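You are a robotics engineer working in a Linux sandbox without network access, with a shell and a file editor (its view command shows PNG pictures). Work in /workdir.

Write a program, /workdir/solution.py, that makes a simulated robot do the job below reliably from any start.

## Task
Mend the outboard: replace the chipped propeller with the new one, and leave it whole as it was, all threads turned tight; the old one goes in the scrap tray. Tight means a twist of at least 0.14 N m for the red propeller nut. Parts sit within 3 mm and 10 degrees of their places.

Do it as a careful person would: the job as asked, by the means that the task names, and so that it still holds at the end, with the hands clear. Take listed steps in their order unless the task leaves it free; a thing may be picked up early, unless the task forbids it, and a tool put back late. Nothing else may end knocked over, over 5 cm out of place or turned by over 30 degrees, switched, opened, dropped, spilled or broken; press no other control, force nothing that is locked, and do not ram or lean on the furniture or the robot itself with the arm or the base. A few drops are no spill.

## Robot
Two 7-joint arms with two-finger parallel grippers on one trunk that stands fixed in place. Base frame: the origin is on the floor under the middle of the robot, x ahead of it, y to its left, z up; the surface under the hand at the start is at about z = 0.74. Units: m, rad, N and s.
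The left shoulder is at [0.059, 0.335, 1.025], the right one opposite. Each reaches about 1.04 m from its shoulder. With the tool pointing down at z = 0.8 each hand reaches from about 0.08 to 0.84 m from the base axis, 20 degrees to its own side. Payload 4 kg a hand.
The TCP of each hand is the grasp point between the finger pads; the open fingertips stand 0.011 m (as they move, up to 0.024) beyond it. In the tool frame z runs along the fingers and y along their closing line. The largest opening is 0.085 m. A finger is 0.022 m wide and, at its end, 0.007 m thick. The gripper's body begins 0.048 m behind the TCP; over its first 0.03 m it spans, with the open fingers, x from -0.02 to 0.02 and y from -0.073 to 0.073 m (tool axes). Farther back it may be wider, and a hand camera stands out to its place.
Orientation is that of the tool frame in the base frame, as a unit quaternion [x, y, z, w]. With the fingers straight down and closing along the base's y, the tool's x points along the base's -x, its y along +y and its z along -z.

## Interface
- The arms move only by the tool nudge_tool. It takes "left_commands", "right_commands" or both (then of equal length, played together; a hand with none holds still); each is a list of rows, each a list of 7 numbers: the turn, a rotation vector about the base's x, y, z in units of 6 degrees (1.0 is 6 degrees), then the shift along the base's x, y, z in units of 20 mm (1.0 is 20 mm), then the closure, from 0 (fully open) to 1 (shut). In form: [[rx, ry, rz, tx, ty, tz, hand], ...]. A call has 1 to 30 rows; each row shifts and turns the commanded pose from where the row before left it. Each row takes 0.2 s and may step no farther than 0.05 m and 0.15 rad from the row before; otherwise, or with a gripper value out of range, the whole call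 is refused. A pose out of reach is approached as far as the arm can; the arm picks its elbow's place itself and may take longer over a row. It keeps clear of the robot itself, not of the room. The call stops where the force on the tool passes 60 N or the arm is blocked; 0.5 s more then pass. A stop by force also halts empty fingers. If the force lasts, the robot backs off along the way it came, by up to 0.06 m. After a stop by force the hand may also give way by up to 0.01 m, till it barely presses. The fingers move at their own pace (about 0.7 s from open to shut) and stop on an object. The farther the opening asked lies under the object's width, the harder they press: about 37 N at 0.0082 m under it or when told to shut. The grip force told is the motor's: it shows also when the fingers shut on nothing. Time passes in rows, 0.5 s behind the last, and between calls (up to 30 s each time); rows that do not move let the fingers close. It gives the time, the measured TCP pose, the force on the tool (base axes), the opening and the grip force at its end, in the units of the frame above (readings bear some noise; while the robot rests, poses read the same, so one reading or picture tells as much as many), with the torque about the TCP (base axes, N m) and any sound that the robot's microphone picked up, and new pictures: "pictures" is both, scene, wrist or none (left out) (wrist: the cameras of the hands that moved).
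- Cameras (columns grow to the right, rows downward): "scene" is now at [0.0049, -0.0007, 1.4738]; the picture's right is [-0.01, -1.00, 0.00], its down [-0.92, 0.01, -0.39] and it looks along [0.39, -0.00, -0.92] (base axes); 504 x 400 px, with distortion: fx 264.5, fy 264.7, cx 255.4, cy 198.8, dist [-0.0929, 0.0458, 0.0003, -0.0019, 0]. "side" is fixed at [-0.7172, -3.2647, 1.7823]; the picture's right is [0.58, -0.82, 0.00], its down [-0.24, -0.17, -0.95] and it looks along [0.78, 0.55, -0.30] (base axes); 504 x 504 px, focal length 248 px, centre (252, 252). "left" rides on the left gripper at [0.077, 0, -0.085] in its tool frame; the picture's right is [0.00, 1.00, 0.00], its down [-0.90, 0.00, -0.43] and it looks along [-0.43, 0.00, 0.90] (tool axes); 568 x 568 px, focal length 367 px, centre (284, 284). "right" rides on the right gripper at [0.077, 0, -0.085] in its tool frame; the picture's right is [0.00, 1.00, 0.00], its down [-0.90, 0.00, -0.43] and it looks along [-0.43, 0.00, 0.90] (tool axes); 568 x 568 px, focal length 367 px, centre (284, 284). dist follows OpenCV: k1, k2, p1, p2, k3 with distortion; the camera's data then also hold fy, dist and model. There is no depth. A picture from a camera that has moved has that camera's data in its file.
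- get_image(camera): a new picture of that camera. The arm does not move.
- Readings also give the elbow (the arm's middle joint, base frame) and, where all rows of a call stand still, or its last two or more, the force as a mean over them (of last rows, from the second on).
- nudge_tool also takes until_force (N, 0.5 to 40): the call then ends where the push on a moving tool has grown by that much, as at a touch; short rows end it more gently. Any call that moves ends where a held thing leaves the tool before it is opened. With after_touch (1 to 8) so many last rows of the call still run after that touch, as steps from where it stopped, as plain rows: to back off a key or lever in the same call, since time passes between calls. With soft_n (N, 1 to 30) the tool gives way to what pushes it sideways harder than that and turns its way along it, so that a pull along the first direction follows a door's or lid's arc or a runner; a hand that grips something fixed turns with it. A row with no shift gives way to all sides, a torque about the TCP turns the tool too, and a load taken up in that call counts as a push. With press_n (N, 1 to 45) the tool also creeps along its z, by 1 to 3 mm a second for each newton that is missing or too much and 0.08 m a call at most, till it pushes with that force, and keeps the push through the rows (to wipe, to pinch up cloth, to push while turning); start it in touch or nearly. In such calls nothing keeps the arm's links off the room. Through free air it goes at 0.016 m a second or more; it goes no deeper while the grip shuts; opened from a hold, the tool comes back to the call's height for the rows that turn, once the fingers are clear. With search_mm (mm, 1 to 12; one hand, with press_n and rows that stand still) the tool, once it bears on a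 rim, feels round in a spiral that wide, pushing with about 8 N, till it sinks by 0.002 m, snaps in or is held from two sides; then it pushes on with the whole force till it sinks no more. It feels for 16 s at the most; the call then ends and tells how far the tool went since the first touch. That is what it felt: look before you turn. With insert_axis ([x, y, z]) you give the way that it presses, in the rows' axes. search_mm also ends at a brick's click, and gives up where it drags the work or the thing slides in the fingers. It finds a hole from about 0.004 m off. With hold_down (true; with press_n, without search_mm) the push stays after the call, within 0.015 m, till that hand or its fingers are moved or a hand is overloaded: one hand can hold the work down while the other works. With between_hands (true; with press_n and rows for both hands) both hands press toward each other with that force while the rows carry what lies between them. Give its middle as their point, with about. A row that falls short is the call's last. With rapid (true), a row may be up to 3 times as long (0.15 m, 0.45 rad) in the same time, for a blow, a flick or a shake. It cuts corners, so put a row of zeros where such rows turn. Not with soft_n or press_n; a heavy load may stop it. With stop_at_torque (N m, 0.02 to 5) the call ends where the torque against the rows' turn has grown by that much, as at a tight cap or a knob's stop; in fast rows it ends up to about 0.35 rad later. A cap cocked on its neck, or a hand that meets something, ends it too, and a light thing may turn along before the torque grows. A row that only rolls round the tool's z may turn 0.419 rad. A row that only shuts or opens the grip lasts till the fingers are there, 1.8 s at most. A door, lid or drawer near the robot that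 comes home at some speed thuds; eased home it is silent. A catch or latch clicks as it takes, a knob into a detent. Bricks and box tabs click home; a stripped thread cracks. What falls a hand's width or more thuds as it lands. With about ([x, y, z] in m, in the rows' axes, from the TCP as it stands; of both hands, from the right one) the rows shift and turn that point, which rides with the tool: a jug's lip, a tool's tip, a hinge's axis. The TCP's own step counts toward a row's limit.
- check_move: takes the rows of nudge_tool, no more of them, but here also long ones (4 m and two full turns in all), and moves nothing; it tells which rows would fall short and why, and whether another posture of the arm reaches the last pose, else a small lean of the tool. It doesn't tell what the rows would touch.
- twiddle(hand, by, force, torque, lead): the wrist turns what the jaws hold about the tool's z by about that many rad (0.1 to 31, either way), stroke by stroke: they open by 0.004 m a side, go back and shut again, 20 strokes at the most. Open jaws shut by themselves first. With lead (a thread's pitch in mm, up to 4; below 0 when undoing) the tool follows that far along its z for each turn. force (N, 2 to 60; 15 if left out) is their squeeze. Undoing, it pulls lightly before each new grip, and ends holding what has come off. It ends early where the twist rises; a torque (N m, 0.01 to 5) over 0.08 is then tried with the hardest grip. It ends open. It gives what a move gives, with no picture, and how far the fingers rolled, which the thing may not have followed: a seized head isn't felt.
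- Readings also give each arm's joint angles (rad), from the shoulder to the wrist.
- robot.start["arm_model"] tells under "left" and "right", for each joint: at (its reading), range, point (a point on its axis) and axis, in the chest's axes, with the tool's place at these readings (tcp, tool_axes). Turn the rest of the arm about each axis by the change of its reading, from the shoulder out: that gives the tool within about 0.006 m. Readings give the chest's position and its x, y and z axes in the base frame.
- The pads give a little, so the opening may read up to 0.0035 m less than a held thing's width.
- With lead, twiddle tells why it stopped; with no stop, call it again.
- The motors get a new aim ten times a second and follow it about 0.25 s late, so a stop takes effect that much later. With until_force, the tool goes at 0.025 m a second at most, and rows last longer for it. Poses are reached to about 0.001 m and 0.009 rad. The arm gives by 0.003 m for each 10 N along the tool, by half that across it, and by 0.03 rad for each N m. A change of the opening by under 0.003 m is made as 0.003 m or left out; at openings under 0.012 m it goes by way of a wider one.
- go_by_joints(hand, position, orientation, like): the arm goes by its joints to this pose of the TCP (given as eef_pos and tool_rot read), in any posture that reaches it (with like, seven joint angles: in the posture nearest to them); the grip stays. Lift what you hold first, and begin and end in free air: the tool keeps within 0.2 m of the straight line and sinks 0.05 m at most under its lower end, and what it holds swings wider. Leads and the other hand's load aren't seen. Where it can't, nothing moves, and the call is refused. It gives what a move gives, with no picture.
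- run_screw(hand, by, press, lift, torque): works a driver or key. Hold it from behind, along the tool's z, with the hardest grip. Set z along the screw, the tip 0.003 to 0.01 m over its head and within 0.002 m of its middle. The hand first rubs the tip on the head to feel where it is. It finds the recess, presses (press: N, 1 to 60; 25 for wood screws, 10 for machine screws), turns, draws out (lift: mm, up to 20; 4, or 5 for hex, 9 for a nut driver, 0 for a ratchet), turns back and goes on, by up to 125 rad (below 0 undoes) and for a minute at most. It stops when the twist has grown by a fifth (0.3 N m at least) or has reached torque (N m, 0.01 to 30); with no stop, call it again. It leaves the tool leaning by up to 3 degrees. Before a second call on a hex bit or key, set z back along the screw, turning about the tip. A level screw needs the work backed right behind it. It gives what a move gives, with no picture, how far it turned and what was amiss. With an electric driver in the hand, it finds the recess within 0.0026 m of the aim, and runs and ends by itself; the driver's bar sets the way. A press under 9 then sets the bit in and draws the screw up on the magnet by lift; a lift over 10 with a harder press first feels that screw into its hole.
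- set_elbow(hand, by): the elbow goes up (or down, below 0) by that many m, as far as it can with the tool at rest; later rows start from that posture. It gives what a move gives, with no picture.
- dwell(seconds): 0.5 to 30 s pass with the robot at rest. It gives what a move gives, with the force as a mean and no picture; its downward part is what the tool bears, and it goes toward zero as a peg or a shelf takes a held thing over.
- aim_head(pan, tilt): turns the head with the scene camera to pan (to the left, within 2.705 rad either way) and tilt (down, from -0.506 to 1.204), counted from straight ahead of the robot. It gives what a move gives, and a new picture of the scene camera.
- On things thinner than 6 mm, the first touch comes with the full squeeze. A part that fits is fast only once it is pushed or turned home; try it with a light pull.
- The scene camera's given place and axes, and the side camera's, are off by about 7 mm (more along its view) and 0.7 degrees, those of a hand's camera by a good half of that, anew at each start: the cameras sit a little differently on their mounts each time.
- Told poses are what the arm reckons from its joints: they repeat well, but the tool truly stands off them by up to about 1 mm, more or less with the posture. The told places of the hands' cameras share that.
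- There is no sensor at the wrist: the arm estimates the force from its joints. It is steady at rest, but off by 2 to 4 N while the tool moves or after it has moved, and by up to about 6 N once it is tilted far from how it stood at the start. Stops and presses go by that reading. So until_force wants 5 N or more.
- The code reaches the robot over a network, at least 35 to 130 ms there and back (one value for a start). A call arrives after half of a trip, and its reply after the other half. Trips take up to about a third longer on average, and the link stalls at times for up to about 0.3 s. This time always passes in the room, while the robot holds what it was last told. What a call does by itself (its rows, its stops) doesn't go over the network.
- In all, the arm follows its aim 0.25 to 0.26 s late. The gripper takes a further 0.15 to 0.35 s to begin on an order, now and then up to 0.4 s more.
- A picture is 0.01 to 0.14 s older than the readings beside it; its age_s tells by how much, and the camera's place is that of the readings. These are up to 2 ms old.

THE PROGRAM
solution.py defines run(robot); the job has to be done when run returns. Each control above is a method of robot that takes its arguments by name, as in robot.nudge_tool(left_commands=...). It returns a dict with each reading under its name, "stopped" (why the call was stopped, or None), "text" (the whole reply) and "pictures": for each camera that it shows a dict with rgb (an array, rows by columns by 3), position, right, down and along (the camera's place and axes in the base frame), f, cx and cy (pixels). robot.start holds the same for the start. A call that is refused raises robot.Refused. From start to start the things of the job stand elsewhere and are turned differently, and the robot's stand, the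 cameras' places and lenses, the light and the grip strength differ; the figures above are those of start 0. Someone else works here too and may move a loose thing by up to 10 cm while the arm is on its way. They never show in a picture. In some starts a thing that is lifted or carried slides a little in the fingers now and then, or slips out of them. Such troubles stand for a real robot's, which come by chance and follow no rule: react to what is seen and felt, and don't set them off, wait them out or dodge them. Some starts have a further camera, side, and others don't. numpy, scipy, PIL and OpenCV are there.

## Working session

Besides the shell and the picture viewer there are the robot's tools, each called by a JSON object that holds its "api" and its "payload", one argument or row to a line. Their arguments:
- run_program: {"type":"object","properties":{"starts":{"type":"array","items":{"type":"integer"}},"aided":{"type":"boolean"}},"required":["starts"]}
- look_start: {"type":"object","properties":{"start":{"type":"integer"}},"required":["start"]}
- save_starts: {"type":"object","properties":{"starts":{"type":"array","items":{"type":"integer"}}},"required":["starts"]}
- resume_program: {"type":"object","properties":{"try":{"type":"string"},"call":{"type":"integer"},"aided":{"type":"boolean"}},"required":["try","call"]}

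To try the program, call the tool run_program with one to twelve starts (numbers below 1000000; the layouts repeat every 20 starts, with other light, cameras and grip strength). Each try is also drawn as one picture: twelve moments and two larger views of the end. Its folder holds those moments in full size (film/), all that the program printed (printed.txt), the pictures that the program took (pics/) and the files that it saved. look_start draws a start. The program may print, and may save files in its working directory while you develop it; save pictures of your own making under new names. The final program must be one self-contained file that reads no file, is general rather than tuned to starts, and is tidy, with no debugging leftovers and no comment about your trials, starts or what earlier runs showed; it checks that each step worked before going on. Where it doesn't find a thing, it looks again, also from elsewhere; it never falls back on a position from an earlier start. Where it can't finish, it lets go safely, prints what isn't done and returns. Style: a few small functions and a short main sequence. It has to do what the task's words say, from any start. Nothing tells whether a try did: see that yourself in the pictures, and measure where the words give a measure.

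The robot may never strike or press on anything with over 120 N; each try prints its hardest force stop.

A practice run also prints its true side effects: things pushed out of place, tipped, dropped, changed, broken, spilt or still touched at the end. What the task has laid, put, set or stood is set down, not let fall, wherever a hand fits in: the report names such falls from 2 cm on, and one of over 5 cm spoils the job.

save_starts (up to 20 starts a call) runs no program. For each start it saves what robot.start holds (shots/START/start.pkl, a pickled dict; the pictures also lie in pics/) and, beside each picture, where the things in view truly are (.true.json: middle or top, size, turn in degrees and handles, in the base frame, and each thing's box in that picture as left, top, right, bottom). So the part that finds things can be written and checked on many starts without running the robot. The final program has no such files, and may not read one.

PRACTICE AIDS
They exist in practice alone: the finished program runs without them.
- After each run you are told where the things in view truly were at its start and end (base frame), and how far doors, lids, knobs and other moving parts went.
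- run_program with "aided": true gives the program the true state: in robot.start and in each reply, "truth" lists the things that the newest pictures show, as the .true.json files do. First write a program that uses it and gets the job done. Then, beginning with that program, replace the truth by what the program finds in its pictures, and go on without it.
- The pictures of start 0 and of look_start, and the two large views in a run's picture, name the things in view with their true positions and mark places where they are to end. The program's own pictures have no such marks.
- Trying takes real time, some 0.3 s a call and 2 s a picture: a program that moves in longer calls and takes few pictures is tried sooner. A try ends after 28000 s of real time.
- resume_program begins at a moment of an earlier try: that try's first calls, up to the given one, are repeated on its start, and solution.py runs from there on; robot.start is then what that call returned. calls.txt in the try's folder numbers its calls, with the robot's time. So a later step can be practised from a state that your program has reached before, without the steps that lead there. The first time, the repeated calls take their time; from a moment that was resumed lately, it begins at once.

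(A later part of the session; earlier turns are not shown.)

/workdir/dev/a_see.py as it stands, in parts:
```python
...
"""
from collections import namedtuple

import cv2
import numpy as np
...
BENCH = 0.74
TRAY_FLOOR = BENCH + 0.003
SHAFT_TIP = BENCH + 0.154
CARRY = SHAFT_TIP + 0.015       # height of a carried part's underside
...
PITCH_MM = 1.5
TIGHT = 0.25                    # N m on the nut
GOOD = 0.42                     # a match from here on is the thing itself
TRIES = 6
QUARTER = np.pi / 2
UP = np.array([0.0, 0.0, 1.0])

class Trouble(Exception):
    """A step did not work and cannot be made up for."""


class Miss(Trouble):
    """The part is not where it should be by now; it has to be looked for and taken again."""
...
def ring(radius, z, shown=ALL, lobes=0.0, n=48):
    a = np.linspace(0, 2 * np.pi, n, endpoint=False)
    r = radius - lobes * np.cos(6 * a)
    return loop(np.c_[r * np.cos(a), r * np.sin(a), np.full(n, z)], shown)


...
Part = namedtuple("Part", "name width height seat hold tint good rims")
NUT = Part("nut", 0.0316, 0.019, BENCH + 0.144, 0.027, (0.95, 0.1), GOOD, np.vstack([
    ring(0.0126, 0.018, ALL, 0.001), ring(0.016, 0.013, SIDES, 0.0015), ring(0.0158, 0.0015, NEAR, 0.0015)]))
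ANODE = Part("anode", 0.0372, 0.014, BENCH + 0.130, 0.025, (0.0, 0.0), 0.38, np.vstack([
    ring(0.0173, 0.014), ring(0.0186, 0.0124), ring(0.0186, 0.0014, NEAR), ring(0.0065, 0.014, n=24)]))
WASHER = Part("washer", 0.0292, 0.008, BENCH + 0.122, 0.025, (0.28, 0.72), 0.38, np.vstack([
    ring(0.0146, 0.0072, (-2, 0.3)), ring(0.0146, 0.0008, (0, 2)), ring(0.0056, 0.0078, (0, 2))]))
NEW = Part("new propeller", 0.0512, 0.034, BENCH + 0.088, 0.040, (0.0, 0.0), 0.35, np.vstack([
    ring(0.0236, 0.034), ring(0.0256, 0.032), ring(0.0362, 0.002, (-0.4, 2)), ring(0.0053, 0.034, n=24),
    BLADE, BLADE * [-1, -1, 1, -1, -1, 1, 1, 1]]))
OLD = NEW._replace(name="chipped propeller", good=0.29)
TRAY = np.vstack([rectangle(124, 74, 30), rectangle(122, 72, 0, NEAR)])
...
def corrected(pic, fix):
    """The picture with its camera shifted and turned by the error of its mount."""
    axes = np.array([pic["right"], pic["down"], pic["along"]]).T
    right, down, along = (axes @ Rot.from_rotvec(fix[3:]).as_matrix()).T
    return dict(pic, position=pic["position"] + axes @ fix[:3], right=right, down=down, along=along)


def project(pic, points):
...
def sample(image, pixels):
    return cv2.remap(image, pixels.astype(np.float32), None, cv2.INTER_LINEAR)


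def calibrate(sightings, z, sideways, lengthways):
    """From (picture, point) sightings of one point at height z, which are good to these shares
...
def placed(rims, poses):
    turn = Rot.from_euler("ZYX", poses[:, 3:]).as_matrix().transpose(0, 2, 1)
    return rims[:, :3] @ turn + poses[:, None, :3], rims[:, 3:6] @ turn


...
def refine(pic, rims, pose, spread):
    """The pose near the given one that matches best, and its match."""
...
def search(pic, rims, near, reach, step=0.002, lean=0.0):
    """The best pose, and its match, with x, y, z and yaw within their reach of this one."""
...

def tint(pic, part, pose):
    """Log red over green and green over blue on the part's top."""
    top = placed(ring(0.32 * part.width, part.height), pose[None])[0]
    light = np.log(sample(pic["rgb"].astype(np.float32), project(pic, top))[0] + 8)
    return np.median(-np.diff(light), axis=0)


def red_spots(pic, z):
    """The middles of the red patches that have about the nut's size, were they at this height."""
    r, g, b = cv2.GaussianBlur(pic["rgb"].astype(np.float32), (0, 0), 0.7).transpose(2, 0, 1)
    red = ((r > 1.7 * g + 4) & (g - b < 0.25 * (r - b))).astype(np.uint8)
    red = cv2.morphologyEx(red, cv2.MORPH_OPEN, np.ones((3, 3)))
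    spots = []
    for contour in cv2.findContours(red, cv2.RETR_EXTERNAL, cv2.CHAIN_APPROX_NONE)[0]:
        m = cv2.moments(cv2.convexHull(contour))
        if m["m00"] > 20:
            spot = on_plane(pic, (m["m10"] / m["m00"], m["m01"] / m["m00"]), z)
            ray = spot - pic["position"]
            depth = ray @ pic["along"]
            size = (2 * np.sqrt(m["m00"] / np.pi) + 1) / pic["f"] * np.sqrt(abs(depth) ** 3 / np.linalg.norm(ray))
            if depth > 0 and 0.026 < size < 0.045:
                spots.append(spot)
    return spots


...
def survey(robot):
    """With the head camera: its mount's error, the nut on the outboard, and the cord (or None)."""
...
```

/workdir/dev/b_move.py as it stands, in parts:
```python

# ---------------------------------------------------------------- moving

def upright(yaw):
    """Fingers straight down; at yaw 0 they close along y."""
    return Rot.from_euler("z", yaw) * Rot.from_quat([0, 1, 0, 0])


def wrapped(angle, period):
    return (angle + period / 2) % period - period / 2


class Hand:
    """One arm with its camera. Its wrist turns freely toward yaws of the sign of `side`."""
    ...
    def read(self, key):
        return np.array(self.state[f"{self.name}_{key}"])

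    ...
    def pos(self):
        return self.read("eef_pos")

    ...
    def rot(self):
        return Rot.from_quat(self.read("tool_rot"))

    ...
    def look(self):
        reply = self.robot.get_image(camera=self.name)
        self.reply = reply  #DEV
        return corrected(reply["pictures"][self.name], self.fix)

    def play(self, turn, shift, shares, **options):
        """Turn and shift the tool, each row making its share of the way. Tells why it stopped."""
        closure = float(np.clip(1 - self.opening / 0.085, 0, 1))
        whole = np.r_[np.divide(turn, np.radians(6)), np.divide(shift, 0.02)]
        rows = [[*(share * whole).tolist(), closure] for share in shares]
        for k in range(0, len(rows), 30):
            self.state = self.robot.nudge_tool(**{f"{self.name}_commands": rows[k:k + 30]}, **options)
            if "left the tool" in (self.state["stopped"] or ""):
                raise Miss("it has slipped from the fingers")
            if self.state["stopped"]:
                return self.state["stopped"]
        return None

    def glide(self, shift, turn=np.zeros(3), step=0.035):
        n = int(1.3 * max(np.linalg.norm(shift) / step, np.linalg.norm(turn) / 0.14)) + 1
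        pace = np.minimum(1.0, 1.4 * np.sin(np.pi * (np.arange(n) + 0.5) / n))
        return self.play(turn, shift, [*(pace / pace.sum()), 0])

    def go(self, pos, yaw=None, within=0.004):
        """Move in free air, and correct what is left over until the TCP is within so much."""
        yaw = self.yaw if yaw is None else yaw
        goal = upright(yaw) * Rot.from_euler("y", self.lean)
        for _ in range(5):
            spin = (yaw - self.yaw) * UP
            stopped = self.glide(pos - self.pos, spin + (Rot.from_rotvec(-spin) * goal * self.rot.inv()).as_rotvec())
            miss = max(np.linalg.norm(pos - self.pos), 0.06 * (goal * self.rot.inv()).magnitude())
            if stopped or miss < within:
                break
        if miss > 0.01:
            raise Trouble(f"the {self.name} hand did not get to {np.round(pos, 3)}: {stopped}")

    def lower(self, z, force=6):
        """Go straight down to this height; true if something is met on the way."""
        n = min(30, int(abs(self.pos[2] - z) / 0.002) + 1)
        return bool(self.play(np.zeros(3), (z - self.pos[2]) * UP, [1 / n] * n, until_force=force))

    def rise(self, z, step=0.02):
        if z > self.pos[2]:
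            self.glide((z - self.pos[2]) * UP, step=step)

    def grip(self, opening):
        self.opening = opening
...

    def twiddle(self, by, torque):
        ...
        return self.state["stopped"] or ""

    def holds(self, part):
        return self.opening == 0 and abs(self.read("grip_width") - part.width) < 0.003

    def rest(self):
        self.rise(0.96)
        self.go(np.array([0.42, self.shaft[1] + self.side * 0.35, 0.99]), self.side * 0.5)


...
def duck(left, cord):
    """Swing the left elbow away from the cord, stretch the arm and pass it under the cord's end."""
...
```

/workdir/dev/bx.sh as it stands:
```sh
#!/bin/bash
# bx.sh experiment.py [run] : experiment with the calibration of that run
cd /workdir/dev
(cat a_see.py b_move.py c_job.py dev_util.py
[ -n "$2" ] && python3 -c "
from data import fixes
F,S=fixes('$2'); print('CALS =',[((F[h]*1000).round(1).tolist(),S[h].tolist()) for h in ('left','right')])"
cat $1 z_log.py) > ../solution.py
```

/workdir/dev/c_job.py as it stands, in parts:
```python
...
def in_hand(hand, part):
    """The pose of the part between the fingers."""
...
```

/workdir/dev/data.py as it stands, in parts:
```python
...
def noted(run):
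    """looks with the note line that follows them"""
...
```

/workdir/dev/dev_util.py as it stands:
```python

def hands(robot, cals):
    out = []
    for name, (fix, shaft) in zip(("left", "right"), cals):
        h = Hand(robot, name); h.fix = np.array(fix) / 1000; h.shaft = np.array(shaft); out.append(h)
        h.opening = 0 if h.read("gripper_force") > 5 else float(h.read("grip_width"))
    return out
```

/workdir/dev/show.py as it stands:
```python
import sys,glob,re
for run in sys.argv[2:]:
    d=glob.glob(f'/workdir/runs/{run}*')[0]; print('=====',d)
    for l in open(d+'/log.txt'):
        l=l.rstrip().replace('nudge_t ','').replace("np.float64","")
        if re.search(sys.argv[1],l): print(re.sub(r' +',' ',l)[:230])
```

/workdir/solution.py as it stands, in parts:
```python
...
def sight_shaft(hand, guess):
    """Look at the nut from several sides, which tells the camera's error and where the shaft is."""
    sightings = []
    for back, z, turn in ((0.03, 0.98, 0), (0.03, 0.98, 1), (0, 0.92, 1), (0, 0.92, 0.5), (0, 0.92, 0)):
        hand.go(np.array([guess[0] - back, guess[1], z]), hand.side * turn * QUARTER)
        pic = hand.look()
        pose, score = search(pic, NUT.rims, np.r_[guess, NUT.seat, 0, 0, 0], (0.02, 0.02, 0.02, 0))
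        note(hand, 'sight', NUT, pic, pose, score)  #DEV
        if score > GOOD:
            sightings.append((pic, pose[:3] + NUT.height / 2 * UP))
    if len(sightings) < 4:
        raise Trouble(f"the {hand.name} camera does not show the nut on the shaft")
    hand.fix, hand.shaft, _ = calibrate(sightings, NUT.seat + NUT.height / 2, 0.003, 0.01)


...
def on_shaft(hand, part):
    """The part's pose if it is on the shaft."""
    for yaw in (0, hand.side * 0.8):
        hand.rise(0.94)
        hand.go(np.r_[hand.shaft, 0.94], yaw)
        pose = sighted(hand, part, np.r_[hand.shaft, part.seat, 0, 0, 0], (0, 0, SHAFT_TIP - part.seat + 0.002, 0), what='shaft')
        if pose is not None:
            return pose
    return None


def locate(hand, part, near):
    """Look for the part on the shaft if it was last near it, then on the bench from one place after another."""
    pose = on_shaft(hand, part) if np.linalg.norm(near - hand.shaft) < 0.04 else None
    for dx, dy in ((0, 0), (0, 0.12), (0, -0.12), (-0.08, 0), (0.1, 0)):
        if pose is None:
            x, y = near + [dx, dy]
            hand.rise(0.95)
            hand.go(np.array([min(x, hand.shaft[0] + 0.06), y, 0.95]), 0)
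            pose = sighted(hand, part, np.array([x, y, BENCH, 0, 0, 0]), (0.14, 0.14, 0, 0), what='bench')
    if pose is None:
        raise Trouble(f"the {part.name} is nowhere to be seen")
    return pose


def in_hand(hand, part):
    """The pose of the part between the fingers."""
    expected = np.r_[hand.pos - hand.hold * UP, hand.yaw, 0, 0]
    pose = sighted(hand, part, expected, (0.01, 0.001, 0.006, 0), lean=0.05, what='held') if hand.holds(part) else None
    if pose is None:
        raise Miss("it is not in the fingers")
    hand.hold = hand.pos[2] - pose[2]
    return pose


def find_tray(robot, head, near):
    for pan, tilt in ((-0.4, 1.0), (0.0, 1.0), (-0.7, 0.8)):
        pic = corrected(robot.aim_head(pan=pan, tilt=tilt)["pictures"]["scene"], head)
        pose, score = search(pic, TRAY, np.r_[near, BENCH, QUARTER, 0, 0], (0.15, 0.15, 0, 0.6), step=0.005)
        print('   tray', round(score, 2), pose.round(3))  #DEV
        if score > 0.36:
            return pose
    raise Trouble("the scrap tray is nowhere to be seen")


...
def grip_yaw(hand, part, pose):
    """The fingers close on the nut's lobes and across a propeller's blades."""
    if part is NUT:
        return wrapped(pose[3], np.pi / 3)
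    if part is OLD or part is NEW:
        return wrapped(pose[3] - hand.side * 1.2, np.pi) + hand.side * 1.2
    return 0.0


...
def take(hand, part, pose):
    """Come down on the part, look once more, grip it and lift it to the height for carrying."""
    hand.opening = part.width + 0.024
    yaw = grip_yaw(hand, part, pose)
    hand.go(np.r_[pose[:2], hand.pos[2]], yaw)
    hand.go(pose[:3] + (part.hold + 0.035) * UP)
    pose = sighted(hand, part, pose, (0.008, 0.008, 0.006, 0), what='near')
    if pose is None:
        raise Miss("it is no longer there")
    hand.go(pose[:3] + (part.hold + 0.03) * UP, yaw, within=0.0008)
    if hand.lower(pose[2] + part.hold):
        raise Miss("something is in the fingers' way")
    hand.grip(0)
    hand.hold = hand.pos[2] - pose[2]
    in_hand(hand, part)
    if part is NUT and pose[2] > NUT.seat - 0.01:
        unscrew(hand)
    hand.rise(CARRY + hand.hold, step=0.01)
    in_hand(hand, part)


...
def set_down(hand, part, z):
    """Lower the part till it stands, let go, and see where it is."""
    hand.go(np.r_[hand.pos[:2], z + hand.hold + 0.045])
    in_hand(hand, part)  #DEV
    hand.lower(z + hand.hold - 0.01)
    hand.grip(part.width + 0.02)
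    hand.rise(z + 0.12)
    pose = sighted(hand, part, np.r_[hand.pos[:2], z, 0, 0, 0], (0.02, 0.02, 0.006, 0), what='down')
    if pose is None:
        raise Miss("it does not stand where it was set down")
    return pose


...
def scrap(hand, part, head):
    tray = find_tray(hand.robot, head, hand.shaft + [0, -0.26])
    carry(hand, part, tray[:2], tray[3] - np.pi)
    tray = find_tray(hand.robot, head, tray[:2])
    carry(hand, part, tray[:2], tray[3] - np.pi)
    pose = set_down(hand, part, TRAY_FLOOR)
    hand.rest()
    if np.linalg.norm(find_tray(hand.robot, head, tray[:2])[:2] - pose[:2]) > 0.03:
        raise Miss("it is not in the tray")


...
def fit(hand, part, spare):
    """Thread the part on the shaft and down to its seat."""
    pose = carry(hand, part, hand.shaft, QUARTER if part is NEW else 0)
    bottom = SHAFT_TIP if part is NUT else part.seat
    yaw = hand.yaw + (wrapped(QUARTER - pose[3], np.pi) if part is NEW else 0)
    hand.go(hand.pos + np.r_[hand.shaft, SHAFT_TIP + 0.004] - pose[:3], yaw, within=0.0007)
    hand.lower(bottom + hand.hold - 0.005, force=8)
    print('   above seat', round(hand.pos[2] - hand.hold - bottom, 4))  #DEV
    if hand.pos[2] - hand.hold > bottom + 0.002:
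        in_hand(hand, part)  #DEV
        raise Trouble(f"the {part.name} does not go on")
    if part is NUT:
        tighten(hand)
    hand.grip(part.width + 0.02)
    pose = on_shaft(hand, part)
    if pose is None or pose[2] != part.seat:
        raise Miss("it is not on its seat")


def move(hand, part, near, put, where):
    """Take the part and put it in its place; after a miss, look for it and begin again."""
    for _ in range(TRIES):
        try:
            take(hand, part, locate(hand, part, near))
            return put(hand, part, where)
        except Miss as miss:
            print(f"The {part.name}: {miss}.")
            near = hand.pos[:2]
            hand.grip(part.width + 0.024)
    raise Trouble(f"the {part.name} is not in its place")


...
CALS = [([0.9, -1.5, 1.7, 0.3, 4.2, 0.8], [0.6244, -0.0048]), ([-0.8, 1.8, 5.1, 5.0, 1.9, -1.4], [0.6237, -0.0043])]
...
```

```bash
cd /workdir/dev; python3 show.py '^X|^   |until' 017
```

```text
===== /workdir/runs/017_start3
X [ 0.6231 -0.0049 0.9199] [-0.122 0.927 -0.7 1.274 -0.171 0.853 1.386] [ 0.3911 -0.3768 1.281 ] [ 0.00314345 0.64787267 -0.76174216]
X [ 0.6232 -0.0046 0.9202] [-0.267 1.115 -1.166 1.265 0.419 0.888 0.991] [ 0.4199 -0.4377 1.215 ]
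 look chipped propeller 0.29 tcp [-59.1 1. 71.3] z 0.8277 yaw 90.0 tilt 0.0 tint [0.06 0.07] err ([1.3, 1.4, -0.3], 'yaw', -90.0, 'tilt', 0)
#6 t420 r {'until_force': 6} [0.6234, -0.0111, 0.8688] [-90.1 40.3 0.1] F [0.7, 3.2, -0.6] w 0.0756 0.1 E 1.189
 look chipped propeller 0.31 tcp [-20.5 -2.2 36.5] z 0.8278 yaw 88.0 tilt 6.3 tint [0.08 0.1 ] err ([-0.2, 1.7, -0.3], 'yaw', -90.0, 'tilt', 0)
X [ 0.6233 -0.0111 0.8689] [ 1. 2.8 -6.2] [-0.31 0.13 0.15] [-0.276 1.182 -1.127 1.309 0.445 0.81 1.026] None
X [ 0.6233 -0.011 0.869 ] [ 0.9 1.6 -13. ] [-0.38 0.11 0.19] [-0.276 1.182 -1.127 1.309 0.445 0.81 1.026] None
X [ 0.6233 -0.011 0.869 ] [ 1. 1.5 -17.1] [-0.4 0.09 0.27] [-0.274 1.18 -1.126 1.307 0.445 0.812 1.025] None
X [ 0.6233 -0.0109 0.8691] [ 1.3 2.2 -20.1] [-0.5 0.09 0.25] [-0.272 1.178 -1.124 1.306 0.443 0.815 1.023] None
X [ 0.6233 -0.0107 0.8707] [ 1.4 1.8 -21.8] [-0.35 0.15 0.27] [-0.271 1.176 -1.124 1.302 0.442 0.82 1.021] None
X [ 0.6233 -0.0109 0.8728] [ 1. -0.1 -21.9] [-0.14 0.12 0.15] [-0.271 1.173 -1.126 1.3 0.44 0.824 1.019] None
X [ 0.6229 -0.0106 0.874 ] [ 1. 0.4 -21.5] [-0.24 0.04 0.11] [-0.271 1.171 -1.126 1.3 0.438 0.826 1.019] None
X [ 0.6233 -0.0106 0.8765] [ 0.8 1.6 -22.5] [-0.23 0.06 0.02] [-0.271 1.168 -1.127 1.299 0.436 0.829 1.018] None
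X [ 0.6232 -0.0109 0.8783] [ -0.5 1.4 -21. ] [-0.45 0.28 0.15] [-0.271 1.166 -1.129 1.293 0.435 0.836 1.019] None
X [ 0.6232 -0.011 0.8807] [ 0.1 0.6 -20.8] [-0.29 0.06 -0.05] [-0.272 1.162 -1.131 1.297 0.433 0.836 1.018] None
X [ 0.6231 -0.011 0.8819] [ 0.3 0.8 -21.5] [-0.38 0.14 -0.07] [-0.272 1.161 -1.131 1.295 0.431 0.84 1.016] None
X [ 0.6228 -0.0108 0.8843] [ 1. 0.5 -21.1] [-0.44 0.22 -0.02] [-0.272 1.157 -1.133 1.293 0.429 0.841 1.016] None
X [ 0.6236 -0.0108 0.8863] [ -1.2 0. -21.5] [-0.34 0.24 0.02] [-0.271 1.155 -1.134 1.286 0.428 0.85 1.016] None
X [ 0.6234 -0.0109 0.8881] [ 0.4 1.9 -22.3] [-0.47 0.07 -0.01] [-0.271 1.152 -1.134 1.288 0.428 0.85 1.014] None
X [ 0.623 -0.0115 0.8999] [ 1. 3.1 -21.3] [-0.41 0.14 0.02] [-0.274 1.136 -1.145 1.281 0.417 0.867 1.012] None
X [ 0.6233 -0.0114 0.9053] [ 0.6 3.9 -23. ] [-0.32 -0.03 -0.07] [-0.276 1.129 -1.148 1.276 0.414 0.876 1.011] None
X [ 0.6232 -0.0117 0.9115] [ 2.4 4.3 -22.7] [-0.51 0.22 0.15] [-0.274 1.121 -1.152 1.271 0.408 0.888 1.009] None
X [ 0.6231 -0.0116 0.9177] [ 1.3 2.9 -22.5] [-0.35 0.24 0.09] [-0.274 1.114 -1.155 1.264 0.403 0.899 1.007] None
X [ 0.624 -0.0109 0.928 ] [ 0.7 2.4 -2.5] [-0.29 0.08 0.07] [-0.276 1.101 -1.162 1.253 0.396 0.911 1.007] None
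X [ 0.6235 -0.0116 0.9331] [ 0.6 0.9 -0.5] [-0.21 0.07 0.08] [-0.276 1.094 -1.166 1.251 0.393 0.92 1.005] None
X [ 0.6234 -0.011 0.9393] [ 0. 1.7 -2.6] [-0.08 0.07 -0.03] [-0.278 1.093 -1.185 1.244 0.407 0.934 0.99 ] None
X [ 0.6233 -0.011 0.9458] [ 0. 0.8 -1.5] [-0.12 0.06 -0.08] [-0.278 1.086 -1.189 1.236 0.401 0.946 0.988] None
X [ 0.6232 -0.011 0.9513] [ 0.7 2.2 -3. ] [-0.23 0.1 0.05] [-0.276 1.079 -1.19 1.229 0.398 0.956 0.986] None
X [ 0.6235 -0.0109 0.9573] [ 0. 1.5 -2.3] [-0.14 -0.06 0.11] [-0.276 1.07 -1.194 1.22 0.393 0.969 0.984] None
X [ 0.6236 -0.0111 0.9634] [ 0.2 1.9 -1.8] [-0.2 0.16 0.05] [-0.274 1.063 -1.197 1.213 0.389 0.979 0.983] None
X [ 0.6232 -0.0108 0.9693] [ 1.1 1.4 -2.7] [-0.18 0.17 0.09] [-0.272 1.056 -1.199 1.204 0.384 0.991 0.981] None
 look chipped propeller 0.38 tcp [-21.6 -1.1 36.5] z 0.9275 yaw 88.0 tilt 3.5 tint [0.08 0.1 ] err ([0.2, 1.3, -0.6], 'yaw', -90.0, 'tilt', 0)
```

```bash
cd /workdir/dev; cat > x4.py <<'E'

def run(robot):
    h, _ = hands(robot, CALS); h.hold = 0.04
    Z = np.zeros(3)
    def st(w): print('X', w, 'underside', round(h.pos[2] - h.hold, 4), (h.pos[:2] - h.shaft).round(4), h.read('wrist_force'), h.read('wrist_torque'), h.state['stopped'])
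    xy = h.pos[:2]; yaw = h.yaw
    for dx, dy in ((0.0015, 0), (0.003, 0), (0, 0.002), (0, 0.004), (-0.005, 0)):
        h.rise(0.94); h.go(np.r_[xy + [dx, dy], 0.94], yaw, within=0.0005)
        h.lower(0.91, force=8); st((dx, dy))
    h.play(Z, Z, [0] * 3, press_n=10, search_mm=6); st('search'); print(h.state['text'][-600:])
    in_hand(h, NEW)
    h.rise(0.94); h.go(np.r_[xy, 0.94], yaw + 0.2, within=0.0005)
    h.lower(0.91, force=8); st('turned')
    h.play(Z, Z, [0] * 5, press_n=30); st('press')
    h.play(Z, Z, [0] * 5, press_n=30); st('press')
    for k in range(14):
        h.play([0, 0, -0.02], Z, [1, 0], press_n=30); st(round(np.degrees(h.yaw), 1))
    in_hand(h, NEW)
E
./bx.sh x4.py 013_start5
```

```text
(no output)
```

{"api": "resume_program", "payload": {
  "try": "013_start5",
  "call": 147,
  "aided": true
}}

```text
start 5: the program ran to its end; ended at 561 s after 48 calls; force stops 0; side effects: new propeller is still touched; picture: runs/018_start5/film.png
truly, at the start (base frame, m): new propeller middle [0.459, 0.261, 0.757], turned -121.0 degrees; zinc anode middle [0.423, -0.005, 0.877], turned -90.0 degrees; red propeller nut middle [0.423, -0.005, 0.893], turned -90.0 degrees; chipped propeller middle [0.423, -0.005, 0.845], turned -90.0 degrees; scrap tray top [0.423, -0.267, 0.743], turned 90.0 degrees; scrap tray middle [0.423, -0.267, 0.755], turned -90.0 degrees; electric outboard leaflet middle [0.707, -0.093, 0.873], turned -87.0 degrees
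truly, at the end (base frame, m): new propeller middle [0.423, -0.005, 0.845], turned -93.0 degrees; brass thrust washer middle [0.297, -0.004, 0.744], turned -90.0 degrees; zinc anode middle [0.297, -0.08, 0.747], turned -90.0 degrees; red propeller nut middle [0.296, -0.154, 0.749], turned -90.0 degrees; chipped propeller middle [0.425, -0.266, 0.761], turned -90.0 degrees; scrap tray top [0.423, -0.267, 0.743], turned 90.0 degrees; scrap tray middle [0.423, -0.267, 0.755], turned -90.0 degrees; electric outboard leaflet middle [0.707, -0.093, 0.873], turned -87.0 degrees; remote receiver middle [0.563, -0.57, 0.752], turned 0.0 degrees; decoy wing middle [0.316, -0.66, 0.759], turned 0.0 degrees; battery hatch middle [0.563, -0.705, 0.752], turned -90.0 degrees
[-6.9  5.7 26.5] [0.26 0.1  0.07] None
X 93.4 underside 0.829 [ 0.0005 -0.0004] [-7.1  5.8 28.6] [ 0.32 -0.05 -0.02] None
X 92.6 underside 0.8266 [ 0.0003 -0.0007] [-7.3  4.6 23.2] [ 0.21 -0.31  0.39] None
X 92.1 underside 0.8265 [ 0.0003 -0.0007] [-9.3  5.1 29.1] [ 0.43 -0.21  0.43] None
X 90.6 underside 0.8264 [ 0.0005 -0.0008] [-6.9  4.7 29.7] [0.5  0.1  0.45] None
X 89.4 underside 0.8246 [ 0.0006 -0.0009] [-5.8  4.6 25.3] [0.25 0.07 0.34] None
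X 88.2 underside 0.8242 [ 0.0007 -0.001 ] [-7.2  3.6 26.7] [0.51 0.05 0.5 ] None
X 87.4 underside 0.8228 [ 0.0005 -0.0014] [-8.   5.  27.2] [ 0.33 -0.02  0.6 ] None
X 86.5 underside 0.8228 [ 0.0003 -0.0015] [-9.6  2.8 29.5] [ 0.55 -0.08  1.  ] None
```

```bash
cd /workdir/dev; python3 show.py '^X|^   |^[a-z]|search' 018
```

```text
===== /workdir/runs/018_start5
X (0.0015, 0) underside 0.8864 [ 0.0012 -0.0004] [-1.5 -2.6 1.3] [ 0.33 -0.23 0.23] stopped in row 10 (left hand): the force on the tool changed by as much as was asked; the commanded pose now lies on the row's line, as far along 
X (0.003, 0) underside 0.8889 [0.0041 0.001 ] [-0.2 -1.4 3.4] [ 0.37 -0.06 0.1 ] stopped in row 8 (left hand): the force on the tool changed by as much as was asked; the commanded pose now lies on the row's line, as far along as t
X (0, 0.002) underside 0.885 [0.0007 0.001 ] [-3.7 -2.1 -2. ] [-0.14 -0.49 0.21] stopped in row 11 (left hand): the force on the tool changed by as much as was asked; the commanded pose now lies on the row's line, as far along as 
X (0, 0.004) underside 0.8868 [0.0001 0.0018] [-0.2 -2.8 1. ] [ 0.04 -0.09 0.1 ] stopped in row 11 (left hand): the force on the tool changed by as much as was asked; the commanded pose now lies on the row's line, as far along as 
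X (-0.005, 0) underside 0.8888 [-0.0053 -0.0003] [-1.8 1.5 2.2] [-0.02 -0.17 0.19] stopped in row 10 (left hand): the force on the tool changed by as much as was asked; the commanded pose now lies on the row's line, as far along a
#23 t534 l {'press_n': 10, 'search_mm': 6} [0.4216, -0.0033, 0.9235] [90.2 0.7 -0.7] F [-1.2, -0.7, 1.3] w 0.0509 38.7 E 1.327 STOP stopped in row 3 (left hand): it sank and bears again, or is held from two sides; the commanded po
X search underside 0.8835 [-0.0004 0.0012] [-1.2 -0.7 1.3] [-0.01 -0.23 0.19] stopped in row 3 (left hand): it sank and bears again, or is held from two sides; the commanded pose is now the measured one
right_wrist_torque: [-0.1, -0.17, 0.03]
right_grip_width: 0.0715
right_gripper_force: 0.0
right_joint angles: [-0.623, 0.255, -0.682, 1.82, 0.175, 1.131, 2.519]
right_elbow: [0.139, -0.395, 1.4331]
left joints allow a turn about the tool's z of: [3.142, -4.712]
the left tool went since the first touch: [0.0049, 0.0017, -0.0055]
chest position: [0.0001, 0.0, 1.0248]
chest axes: [[1.0, 0.0, 0.0], [0.0, 1.0, 0.0], [0.0, 0.0, 1.0]]
head pan, tilt: [-0.401, 1.0]
stopped in row 3 (left hand): it sank and bears again, or is held from two sides; the commanded pose is now the measured one
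 held new propeller 0.7 tcp [-0.9 0.1 41.9] z 0.8816 yaw 90.0 tilt 0.9 tint [-0.03 -0. ] err ([-1.2, 1.2, -1.4], 'yaw', -90.0, 'tilt', 1)
X turned underside 0.886 [0.0009 0.0003] [-1.4 -0.6 -0.6] [ 0.24 -0.26 0.07] stopped in row 10 (left hand): the force on the tool changed by as much as was asked; the commanded pose now lies on the row's line, as far along as the 
X press underside 0.8732 [ 0.0005 -0.0002] [-3.9 3.5 15.5] [ 0.37 -0.04 0.14] None
X press underside 0.8561 [ 0.0006 -0.0002] [-4.4 1.2 16. ] [ 0.66 -0.16 0.08] None
X 100.7 underside 0.8487 [ 0.0006 -0.0001] [-4.8 3.3 17.6] [ 0.38 -0.09 0.08] None
X 99.7 underside 0.8424 [ 0.0005 -0.0001] [-6. 2.4 18.5] [ 0.36 -0.36 0.13] None
X 98.3 underside 0.836 [ 0.0007 -0.0003] [-5.1 3.3 15.6] [ 0.3 -0.23 0.2 ] None
X 97.1 underside 0.8308 [ 0.0006 -0.0002] [-7.6 6.3 22.8] [ 0.22 -0.08 0.03] None
X 95.8 underside 0.8304 [ 0.0004 -0.0001] [-8.4 7. 29.3] [ 0.08 -0.12 0.11] None
X 94.6 underside 0.8299 [ 0.0007 -0.0004] [-6.9 5.7 26.5] [0.26 0.1 0.07] None
X 93.4 underside 0.829 [ 0.0005 -0.0004] [-7.1 5.8 28.6] [ 0.32 -0.05 -0.02] None
X 92.6 underside 0.8266 [ 0.0003 -0.0007] [-7.3 4.6 23.2] [ 0.21 -0.31 0.39] None
X 92.1 underside 0.8265 [ 0.0003 -0.0007] [-9.3 5.1 29.1] [ 0.43 -0.21 0.43] None
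X 90.6 underside 0.8264 [ 0.0005 -0.0008] [-6.9 4.7 29.7] [0.5 0.1 0.45] None
X 89.4 underside 0.8246 [ 0.0006 -0.0009] [-5.8 4.6 25.3] [0.25 0.07 0.34] None
X 88.2 underside 0.8242 [ 0.0007 -0.001 ] [-7.2 3.6 26.7] [0.51 0.05 0.5 ] None
X 87.4 underside 0.8228 [ 0.0005 -0.0014] [-8. 5. 27.2] [ 0.33 -0.02 0.6 ] None
X 86.5 underside 0.8228 [ 0.0003 -0.0015] [-9.6 2.8 29.5] [ 0.55 -0.08 1. ] None
 held new propeller 0.6 tcp [-2. 0.3 36.7] z 0.8261 yaw 87.0 tilt 0.4 tint [-0.03 0. ] err ([-0.8, 1.0, -1.9], 'yaw', -93.0, 'tilt', 0)
```

```bash
cd /workdir/dev; python3 - <<'E'
s=open('a_see.py').read()
a=s.index('def tint('); b=s.index('def red_spots')
s=s[:a]+'''def tint(pic, rims, pose):
    """Log red over green and green over blue, somewhat inside the outer rims."""
    radius = np.hypot(rims[:, 0], rims[:, 1])
    inside = rims[radius >= np.quantile(radius, 0.75), :6] * [0.7, 0.7, 1, 1, 1, 1]
    light = np.log(sample(pic["rgb"].astype(np.float32), project(pic, placed(inside, pose[None])[0]))[0] + 8)
    return np.median(-np.diff(light), axis=0)


'''+s[b:]
open('a_see.py','w').write(s)
E
cat > t5.py <<'E'
from data import *
from a_see import *
from multiprocessing import Pool
import collections
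cv2.setNumThreads(1)
np.set_printoptions(suppress=True,linewidth=200,precision=2)
K={'washer':('thruwas',WASHER),'anode':('zincano',ANODE),'nut':('propnut',NUT),'new propeller':('newpro',NEW),'chipped propeller':('chippro',OLD)}
def job(run):
    out=[]
    for p in noted(run):
        if p['what']=='sight': continue
        k,part=K[p['part']]
        if k not in p['T']: continue
        c,yaw,_=p['T'][k]; t=c-UP*part.height/2
        if abs(t[2]-part.seat)<0.001: t[2]=part.seat
        q,s=refine(p,part.rims,np.r_[t,np.radians(yaw+90*(part is NUT)),0,0],[0.002,0.002,0.002,0.02,0,0])
        out.append((p['part'],p['what'],(q[2]-t[2])*1000,s,*tint(p,part.rims,q)))
    return out
if __name__=='__main__':
    D=collections.defaultdict(list)
    for r in sum(Pool(2).map(job,sys.argv[1:]),[]): D[r[:2]].append(r[2:])
    for k,v in sorted(D.items()): v=np.array(v); print(k,len(v),'dz',v[:,0].mean().round(1),v[:,0].std().round(1),'score,tint',v[:,1:].min(0),v[:,1:].max(0))
E
python3 t5.py 013_start0 013_start3 013_start5 013_start6 012_start1 012_start2 012_start4
```

```text
('anode', 'down') 4 dz 0.4 0.5 score,tint [ 0.53 -0.05  0.02] [0.59 0.05 0.05]
('anode', 'held') 28 dz -0.5 0.4 score,tint [ 0.53 -0.05  0.02] [0.63 0.07 0.08]
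('anode', 'near') 7 dz 0.7 0.4 score,tint [ 0.46 -0.05  0.01] [0.54 0.05 0.06]
('anode', 'shaft') 7 dz 1.3 0.4 score,tint [ 0.47 -0.05  0.01] [0.53 0.05 0.05]
('chipped propeller', 'bench') 9 dz -2.0 4.3 score,tint [0.07 0.   0.  ] [0.45 0.08 0.09]
('chipped propeller', 'down') 3 dz -0.1 0.2 score,tint [ 0.49 -0.01  0.07] [0.51 0.08 0.09]
('chipped propeller', 'held') 17 dz -0.7 0.4 score,tint [ 0.33 -0.01  0.08] [0.46 0.1  0.12]
('chipped propeller', 'near') 20 dz -1.2 6.9 score,tint [ 0.02 -0.01  0.  ] [0.39 0.09 0.11]
('chipped propeller', 'shaft') 19 dz -0.0 0.4 score,tint [ 0.43 -0.01  0.05] [0.49 0.1  0.12]
('new propeller', 'bench') 3 dz -0.7 0.8 score,tint [ 0.56 -0.02  0.  ] [0.65 0.02 0.02]
('new propeller', 'held') 12 dz -1.4 0.5 score,tint [ 0.59 -0.03 -0.02] [0.7  0.02 0.02]
('new propeller', 'near') 3 dz -1.2 0.2 score,tint [ 0.61 -0.02 -0.01] [0.69 0.01 0.02]
('nut', 'down') 4 dz 2.6 0.7 score,tint [0.54 0.91 0.11] [0.57 1.03 0.15]
('nut', 'held') 28 dz -0.7 0.4 score,tint [0.52 0.87 0.07] [0.64 1.09 0.14]
('nut', 'near') 7 dz -0.1 0.4 score,tint [0.53 0.98 0.11] [0.59 1.11 0.16]
('nut', 'shaft') 7 dz -0.1 0.4 score,tint [0.57 0.99 0.11] [0.62 1.1  0.16]
('washer', 'down') 4 dz 2.8 0.6 score,tint [0.66 0.19 0.69] [0.7  0.29 0.73]
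('washer', 'held') 28 dz -0.7 0.7 score,tint [0.46 0.23 0.64] [0.74 0.34 0.73]
('washer', 'near') 9 dz 1.3 0.6 score,tint [0.58 0.21 0.67] [0.66 0.31 0.74]
('washer', 'shaft') 9 dz 1.8 0.8 score,tint [0.6  0.2  0.67] [0.67 0.3  0.73]
```

```bash
cd /workdir/dev; python3 - <<'E'
s=open('a_see.py').read()
a=s.index('class Trouble'); b=s.index('# ------',a)
s=s[:a]+'''class Trouble(Exception):
    """A step did not work."""


'''+s[b:]
s=s.replace('''NEW = Part("new propeller", 0.0512, 0.034, BENCH + 0.088, 0.040, (0.0, 0.0), 0.35, np.vstack([
    ring(0.0236, 0.034), ring(0.0256, 0.032), ring(0.0362, 0.002, (-0.4, 2)), ring(0.0053, 0.034, n=24),''','''NEW = Part("new propeller", 0.0512, 0.034, BENCH + 0.088, 0.039, (0.0, 0.0), 0.35, np.vstack([
    ring(0.0235, 0.034), ring(0.0255, 0.032), ring(0.036, 0.002, (-0.4, 2)), ring(0.0053, 0.034, n=24),''')
s=s.replace('''OLD = NEW._replace(name="chipped propeller", good=0.29)''','''OLD = NEW._replace(name="chipped propeller", hold=0.041, tint=(0.04, 0.06), good=0.25)''')
s=s.replace("from collections import namedtuple\n","from collections import namedtuple\nfrom contextlib import suppress\n")
s=s.replace("TIGHT = 0.25 ","LEAN = 0.7                      # a hand that leans so lets the shoulder pull a tight propeller off\nTIGHT = 0.25 ")
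open('a_see.py','w').write(s)

s=open('b_move.py').read()
s=s.replace('raise Miss(','raise Trouble(')
s=s.replace('''    def glide(self, shift, turn=np.zeros(3), step=0.035):
        n = int(1.3 * max(np.linalg.norm(shift) / step, np.linalg.norm(turn) / 0.14)) + 1
        pace = np.minimum(1.0, 1.4 * np.sin(np.pi * (np.arange(n) + 0.5) / n))
        return self.play(turn, shift, [*(pace / pace.sum()), 0])

    def go(self, pos, yaw=None, within=0.004):
''','''    def glide(self, turn, shift, step):
        n = int(1.3 * max(np.linalg.norm(shift) / step, np.linalg.norm(turn) / 0.14)) + 1
        pace = np.minimum(1.0, 1.4 * np.sin(np.pi * (np.arange(n) + 0.5) / n))
        return self.play(turn, shift, [*(pace / pace.sum()), 0])

    def go(self, pos, yaw=None, within=0.004, step=0.035):
''')
s=s.replace('''self.glide(pos - self.pos, spin + (Rot.from_rotvec(-spin) * goal * self.rot.inv()).as_rotvec())''','''self.glide(spin + (Rot.from_rotvec(-spin) * goal * self.rot.inv()).as_rotvec(), pos - self.pos, step)''')
s=s.replace('''        if z > self.pos[2]:
            self.glide((z - self.pos[2]) * UP, step=step)
''','''        if z > self.pos[2] + 0.002:
            self.go(np.r_[self.pos[:2], z], step=step)

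    def hover(self, xy, z, yaw):
        """Bring the empty hand up, and upright over this place."""
        self.rise(z)
        self.lean = 0.0
        self.go(np.r_[xy, z], yaw)
''')
s=s.replace('''    def holds(self, part):
        return self.opening == 0 and abs(self.read("grip_width") - part.width) < 0.003

    def rest(self):
        self.rise(0.96)
        self.go(np.array([0.42, self.shaft[1] + self.side * 0.35, 0.99]), self.side * 0.5)
''','''    def holds(self, part):
        return self.opening == 0 and abs(self.read("grip_width") - part.width) < 0.003

    def rest(self):
        self.hover([0.42, self.shaft[1] + self.side * 0.35], 0.99, self.side * 0.5)
''')
open('b_move.py','w').write(s)
E
cat > c_job.py <<'E'


# ---------------------------------------------------------------- looking

def note(hand, what, part, pic, pose, score):  #DEV
    T = [t for t in hand.reply.get('truth', []) if 'centre' in t and t['name'].endswith(part.name)]  #DEV
    up = Rot.from_euler("ZYX", pose[3:]).apply(UP)  #DEV
    err = T and (((pose[:3] + up * part.height / 2 - T[0]['centre']) * 1000).round(1).tolist(), 'yaw', T[0]['yaw'], 'tilt', T[0]['tilt'])  #DEV
    print('  ', what, part.name, round(score, 2), 'tcp', (hand.rot.inv().apply(pose[:3] - hand.pos) * 1000).round(1), 'z', round(pose[2], 4), 'yaw', np.degrees(pose[3]).round(), 'tilt', np.degrees(np.hypot(*pose[4:])).round(1), 'tint', tint(pic, part.rims, pose).round(2), 'err', err)  #DEV


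def sight_shaft(hand, guess):
    """Look at the nut from several sides, which tells the camera's error and where the shaft is."""
    sightings = []
    for back, z, turn in ((0.03, 0.98, 0), (0.03, 0.98, 1), (0, 0.92, 1), (0, 0.92, 0.5), (0, 0.92, 0)):
        hand.go(np.array([guess[0] - back, guess[1], z]), hand.side * turn * QUARTER)
        pic = hand.look()
        pose, score = search(pic, NUT.rims, np.r_[guess, NUT.seat, 0, 0, 0], (0.02, 0.02, 0.02, 0))
        note(hand, 'sight', NUT, pic, pose, score)  #DEV
        if score > GOOD:
            sightings.append((pic, pose[:3] + NUT.height / 2 * UP))
    if len(sightings) < 4:
        raise Trouble(f"the {hand.name} camera does not show the nut on the shaft")
    hand.fix, hand.shaft, _ = calibrate(sightings, NUT.seat + NUT.height / 2, 0.003, 0.01)


def sighted(hand, part, near, reach, lean=0.0, snap=0.0045, what='look'):
    """The part's pose in a new picture, or None. It gets the expected height if it is that near to it."""
    pic = hand.look()
    pose, score = search(pic, part.rims, near, reach, lean=lean)
    note(hand, what, part, pic, pose, score)  #DEV
    if score < part.good or np.linalg.norm(tint(pic, part.rims, pose) - part.tint) > 0.25:
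        return None
    if abs(pose[2] - near[2]) < snap:
        ray = pose[:3] + part.height / 2 * UP - pic["position"]
        pose[:3] = *(pose[:2] + ray[:2] * (near[2] - pose[2]) / ray[2]), near[2]
    return pose


def on_shaft(hand, part):
    """The part's pose if it is on the shaft."""
    for yaw in (0, hand.side * 0.8):
        hand.hover(hand.shaft, 0.94, yaw)
        pose = sighted(hand, part, np.r_[hand.shaft, part.seat, 0, 0, 0], (0, 0, SHAFT_TIP - part.seat + 0.002, 0), what='shaft')
        if pose is not None:
            return pose
    return None


def locate(hand, part, near):
    """Look for the part on the shaft if it was last near it, then on the bench from one place after another."""
    pose = on_shaft(hand, part) if np.linalg.norm(near - hand.shaft) < 0.04 else None
    places = [hand.shaft + [x, hand.side * y] for x in (-0.12, 0.05) for y in (-0.1, 0.05, 0.2, 0.35)]
    for x, y in sorted([near, *places], key=lambda place: np.linalg.norm(place - near)):
        if pose is None:
            hand.hover([min(x, hand.shaft[0] + 0.05), y], 0.95, 0)
            pose = sighted(hand, part, np.array([x, y, BENCH, 0, 0, 0]), (0.14, 0.14, 0, 0), what='bench')
    if pose is None:
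        raise Trouble("it is nowhere to be seen")
    return pose


def in_hand(hand, part):
    """The pose of the part between the fingers."""
    expected = np.r_[hand.pos - hand.hold * UP, hand.yaw, 0, 0]
    pose = sighted(hand, part, expected, (0.008, 0.008, 0.006, 0), lean=0.05, snap=0, what='held')
    if pose is None:
        raise Trouble("it does not show between the fingers")
    hand.hold = hand.pos[2] - pose[2]
    return pose


def find_tray(robot, head, near):
    for pan, tilt in ((-0.4, 1.0), (0.0, 1.0), (-0.7, 0.8)):
        pic = corrected(robot.aim_head(pan=pan, tilt=tilt)["pictures"]["scene"], head)
        pose, score = search(pic, TRAY, np.r_[near, BENCH, QUARTER, 0, 0], (0.15, 0.15, 0, 0.6), step=0.005)
        print('   tray', round(score, 2), pose.round(3))  #DEV
        if score > 0.36:
            return pose
    raise Trouble("the scrap tray is nowhere to be seen")


# ---------------------------------------------------------------- handling

def grip_yaw(hand, part, pose):
    """The fingers close on the nut's lobes and across a propeller's blades."""
    if part is NUT:
        return wrapped(pose[3], np.pi / 3)
    if part is OLD or part is NEW:
        return wrapped(pose[3] - hand.side * 1.2, np.pi) + hand.side * 1.2
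    return 0.0


def grasp(hand, part, pose):
    """Come down on the part, look once more and grip it."""
    hand.opening = part.width + 0.024
    yaw = grip_yaw(hand, part, pose)
    hand.go(np.r_[pose[:2], hand.pos[2]], yaw)
    hand.go(pose[:3] + (part.hold + 0.035) * UP)
    pose = sighted(hand, part, pose, (0.008, 0.008, 0.006, 0), what='near')
    if pose is None:
        raise Trouble("it is no longer there")
    tcp = pose[:3] + part.hold * UP
    if part is OLD and pose[2] > part.seat - 0.01:
        hand.lean = LEAN
        tcp += upright(yaw).apply([-0.007, 0, 0])
        hand.go(tcp + 0.04 * UP, yaw)
        hand.state = hand.robot.set_elbow(hand=hand.name, by=-0.13 * (hand.read("joint angles")[2] + 1.15))
        print('   elbow', hand.read('joint angles'))  #DEV
    hand.go(tcp + 0.03 * UP, yaw, within=0.0008)
    if hand.lower(tcp[2]):
        raise Trouble("something is in the fingers' way")
    hand.grip(0)
    hand.hold = hand.pos[2] - pose[2]
    if not hand.holds(part):
        raise Trouble("it is not in the fingers")


def unscrew(hand):
    for _ in range(8):
        hand.twiddle(-25, 0.6)
        if hand.holds(NUT):
            return
    raise Trouble("it does not come off its thread")


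def take(hand, part, pose):
    """Grip the part, free it and lift it to the height for carrying."""
    grasp(hand, part, pose)
    if part is NUT and pose[2] > NUT.seat - 0.01:
        unscrew(hand)
    if part is OLD: hand.play(np.zeros(3), 0.02 * UP, [0.2] * 5 + [0, 0]); print('   PULL', hand.read('wrist_force'))  #DEV
    hand.rise(CARRY + hand.hold, step=0.01)


def carry(hand, xy, yaw):
    """Bring what the hand holds over this place, keeping in front of the leaflet."""
    if hand.pos[0] > hand.shaft[0] + 0.03:
        hand.go(np.r_[hand.shaft[0], hand.pos[1:]])
    hand.go(np.r_[xy, CARRY + hand.hold], yaw)


def set_down(hand):
    """Lower what the hand holds till it stands, and let go."""
    hand.go(np.r_[hand.pos[:2], BENCH + hand.hold + 0.045])
    hand.lower(BENCH + hand.hold - 0.012)
    hand.grip(hand.read("grip_width") + 0.02)


def stands(hand, part, z):
    """The pose of the part that was just set down at this height."""
    hand.hover(hand.pos[:2], z + 0.12, hand.yaw)
    pose = sighted(hand, part, np.r_[hand.pos[:2], z, 0, 0, 0], (0.02, 0.02, 0, 0), what='down')
    if pose is None:
        raise Trouble("it does not stand where it was set down")
    return pose


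def park(hand, part, place):
    carry(hand, place, 0)
    in_hand(hand, part)  #DEV
    set_down(hand)
    stands(hand, part, BENCH)


def scrap(hand, part, head):
    tray = np.r_[hand.shaft + [0, -0.26]]
    for _ in range(2):
        tray = find_tray(hand.robot, head, tray[:2])
        carry(hand, tray[:2], tray[3] - np.pi)
    set_down(hand)
    pose = stands(hand, part, TRAY_FLOOR)
    hand.rest()
    if np.linalg.norm(find_tray(hand.robot, head, tray[:2])[:2] - pose[:2]) > 0.03:
        raise Trouble("it is not in the tray")


def tighten(hand):
    for _ in range(8):
        tight = "torque" in hand.twiddle(25, TIGHT)
        pose = sighted(hand, NUT, np.r_[hand.shaft, NUT.seat, 0, 0, 0], (0, 0, 0.012, 0), snap=0.002, what='screw')
        if pose is None or tight:
            break
    if pose is None or not tight or pose[2] != NUT.seat:
        raise Trouble("it does not get tight on its seat")


def fit(hand, part, pin):
    """Thread the part on the shaft and bring it down to its seat."""
    carry(hand, hand.shaft, pin if part is NEW else 0)
    pose = in_hand(hand, part)
    if np.hypot(*pose[4:]) > 0.1 or hand.hold > part.hold + 0.004 or np.linalg.norm(pose[:2] - hand.pos[:2]) > (0.002 if part is NUT else 0.005):
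        raise Trouble("it sits askew in the fingers")
    yaw = hand.yaw + (wrapped(pin - pose[3], np.pi) if part is NEW else 0)
    hand.go(hand.pos + np.r_[hand.shaft, SHAFT_TIP + 0.004] - pose[:3], yaw, within=0.0007)
    hand.lower(part.seat + hand.hold - 0.005, force=8)
    print('   underside', round(hand.pos[2] - hand.hold, 4))  #DEV
    if part is NUT:
        return tighten(hand)
    if hand.pos[2] - hand.hold > SHAFT_TIP - 0.007:
        hand.play(np.zeros(3), np.zeros(3), [0] * 3, press_n=10, search_mm=5)
        print('   searched', round(hand.pos[2] - hand.hold, 4))  #DEV
    if hand.pos[2] - hand.hold > SHAFT_TIP - 0.007:
        raise Trouble("it does not go on the shaft")
    if part is NEW: hand.play(np.zeros(3), -0.03 * UP, [0.1] * 10 + [0, 0]); print('   PUSH', hand.read('wrist_force'))  #DEV
    if hand.pos[2] - hand.hold > part.seat + 0.002:
        hand.lower(part.seat + hand.hold - 0.02, force=36 if part is NEW else 12)
        print('   pushed', round(hand.pos[2] - hand.hold, 4))  #DEV
    hand.grip(part.width + 0.02)
    pose = on_shaft(hand, part)
    if pose is None or pose[2] != part.seat:
        raise Trouble("it is not on its seat")


def let_go(hand, spare):
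    """Open the fingers; what they hold aloft is first set down at the spare place."""
    with suppress(Trouble):
        if hand.opening == 0 and hand.read("grip_width") > 0.005 and hand.pos[2] - hand.hold > SHAFT_TIP - 0.007:
            hand.rise(CARRY + hand.hold)
            carry(hand, spare[:2], spare[2])
            set_down(hand)
    hand.grip(min(0.085, hand.read("grip_width") + 0.02))


def move(hand, part, near, spare, put, where):
    """Take the part and put it in its place; if that goes amiss, look for it and begin again."""
    for _ in range(TRIES):
        try:
            take(hand, part, locate(hand, part, near))
            return put(hand, part, where)
        except (Trouble, hand.robot.Refused) as trouble:
            print(f"The {part.name}: {trouble}.")
            let_go(hand, spare)
            near = hand.pos[:2]
            if 'nowhere' in str(trouble): break  #DEV
    raise Trouble(f"the {part.name} is not in its place")


def run(robot):
    left, right = Hand(robot, "left"), Hand(robot, "right")
    head, nut, cord = survey(robot)
    right.go(np.array([0.42, nut[1] - 0.35, 1.08]), -0.5)
    duck(left, cord)
    sight_shaft(left, nut)
    left.rest()
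    sight_shaft(right, nut)
    parked = [(part, np.r_[right.shaft + [-0.125, y], 0]) for part, y in ((NUT, -0.15), (ANODE, -0.075), (WASHER, 0.0))]
    for part, place in parked:
        move(right, part, right.shaft, place, park, place[:2])
    pin = locate(right, OLD, right.shaft)[3] % np.pi
    move(right, OLD, right.shaft, np.r_[right.shaft + [0, -0.26], -QUARTER], scrap, head)
    new = locate(left, NEW, left.shaft + [0.02, 0.24])
    move(left, NEW, new[:2], np.r_[new[:2], grip_yaw(left, NEW, new)], fit, pin)
    left.rest()
    for part, place in reversed(parked):
        move(right, part, place[:2], place, fit, pin)
    right.rest()
    print('DONE')  #DEV
E
cat a_see.py b_move.py c_job.py z_log.py > ../solution.py; python3 -c "import ast;ast.parse(open('/workdir/solution.py').read())"
```

```text
(no output)
```

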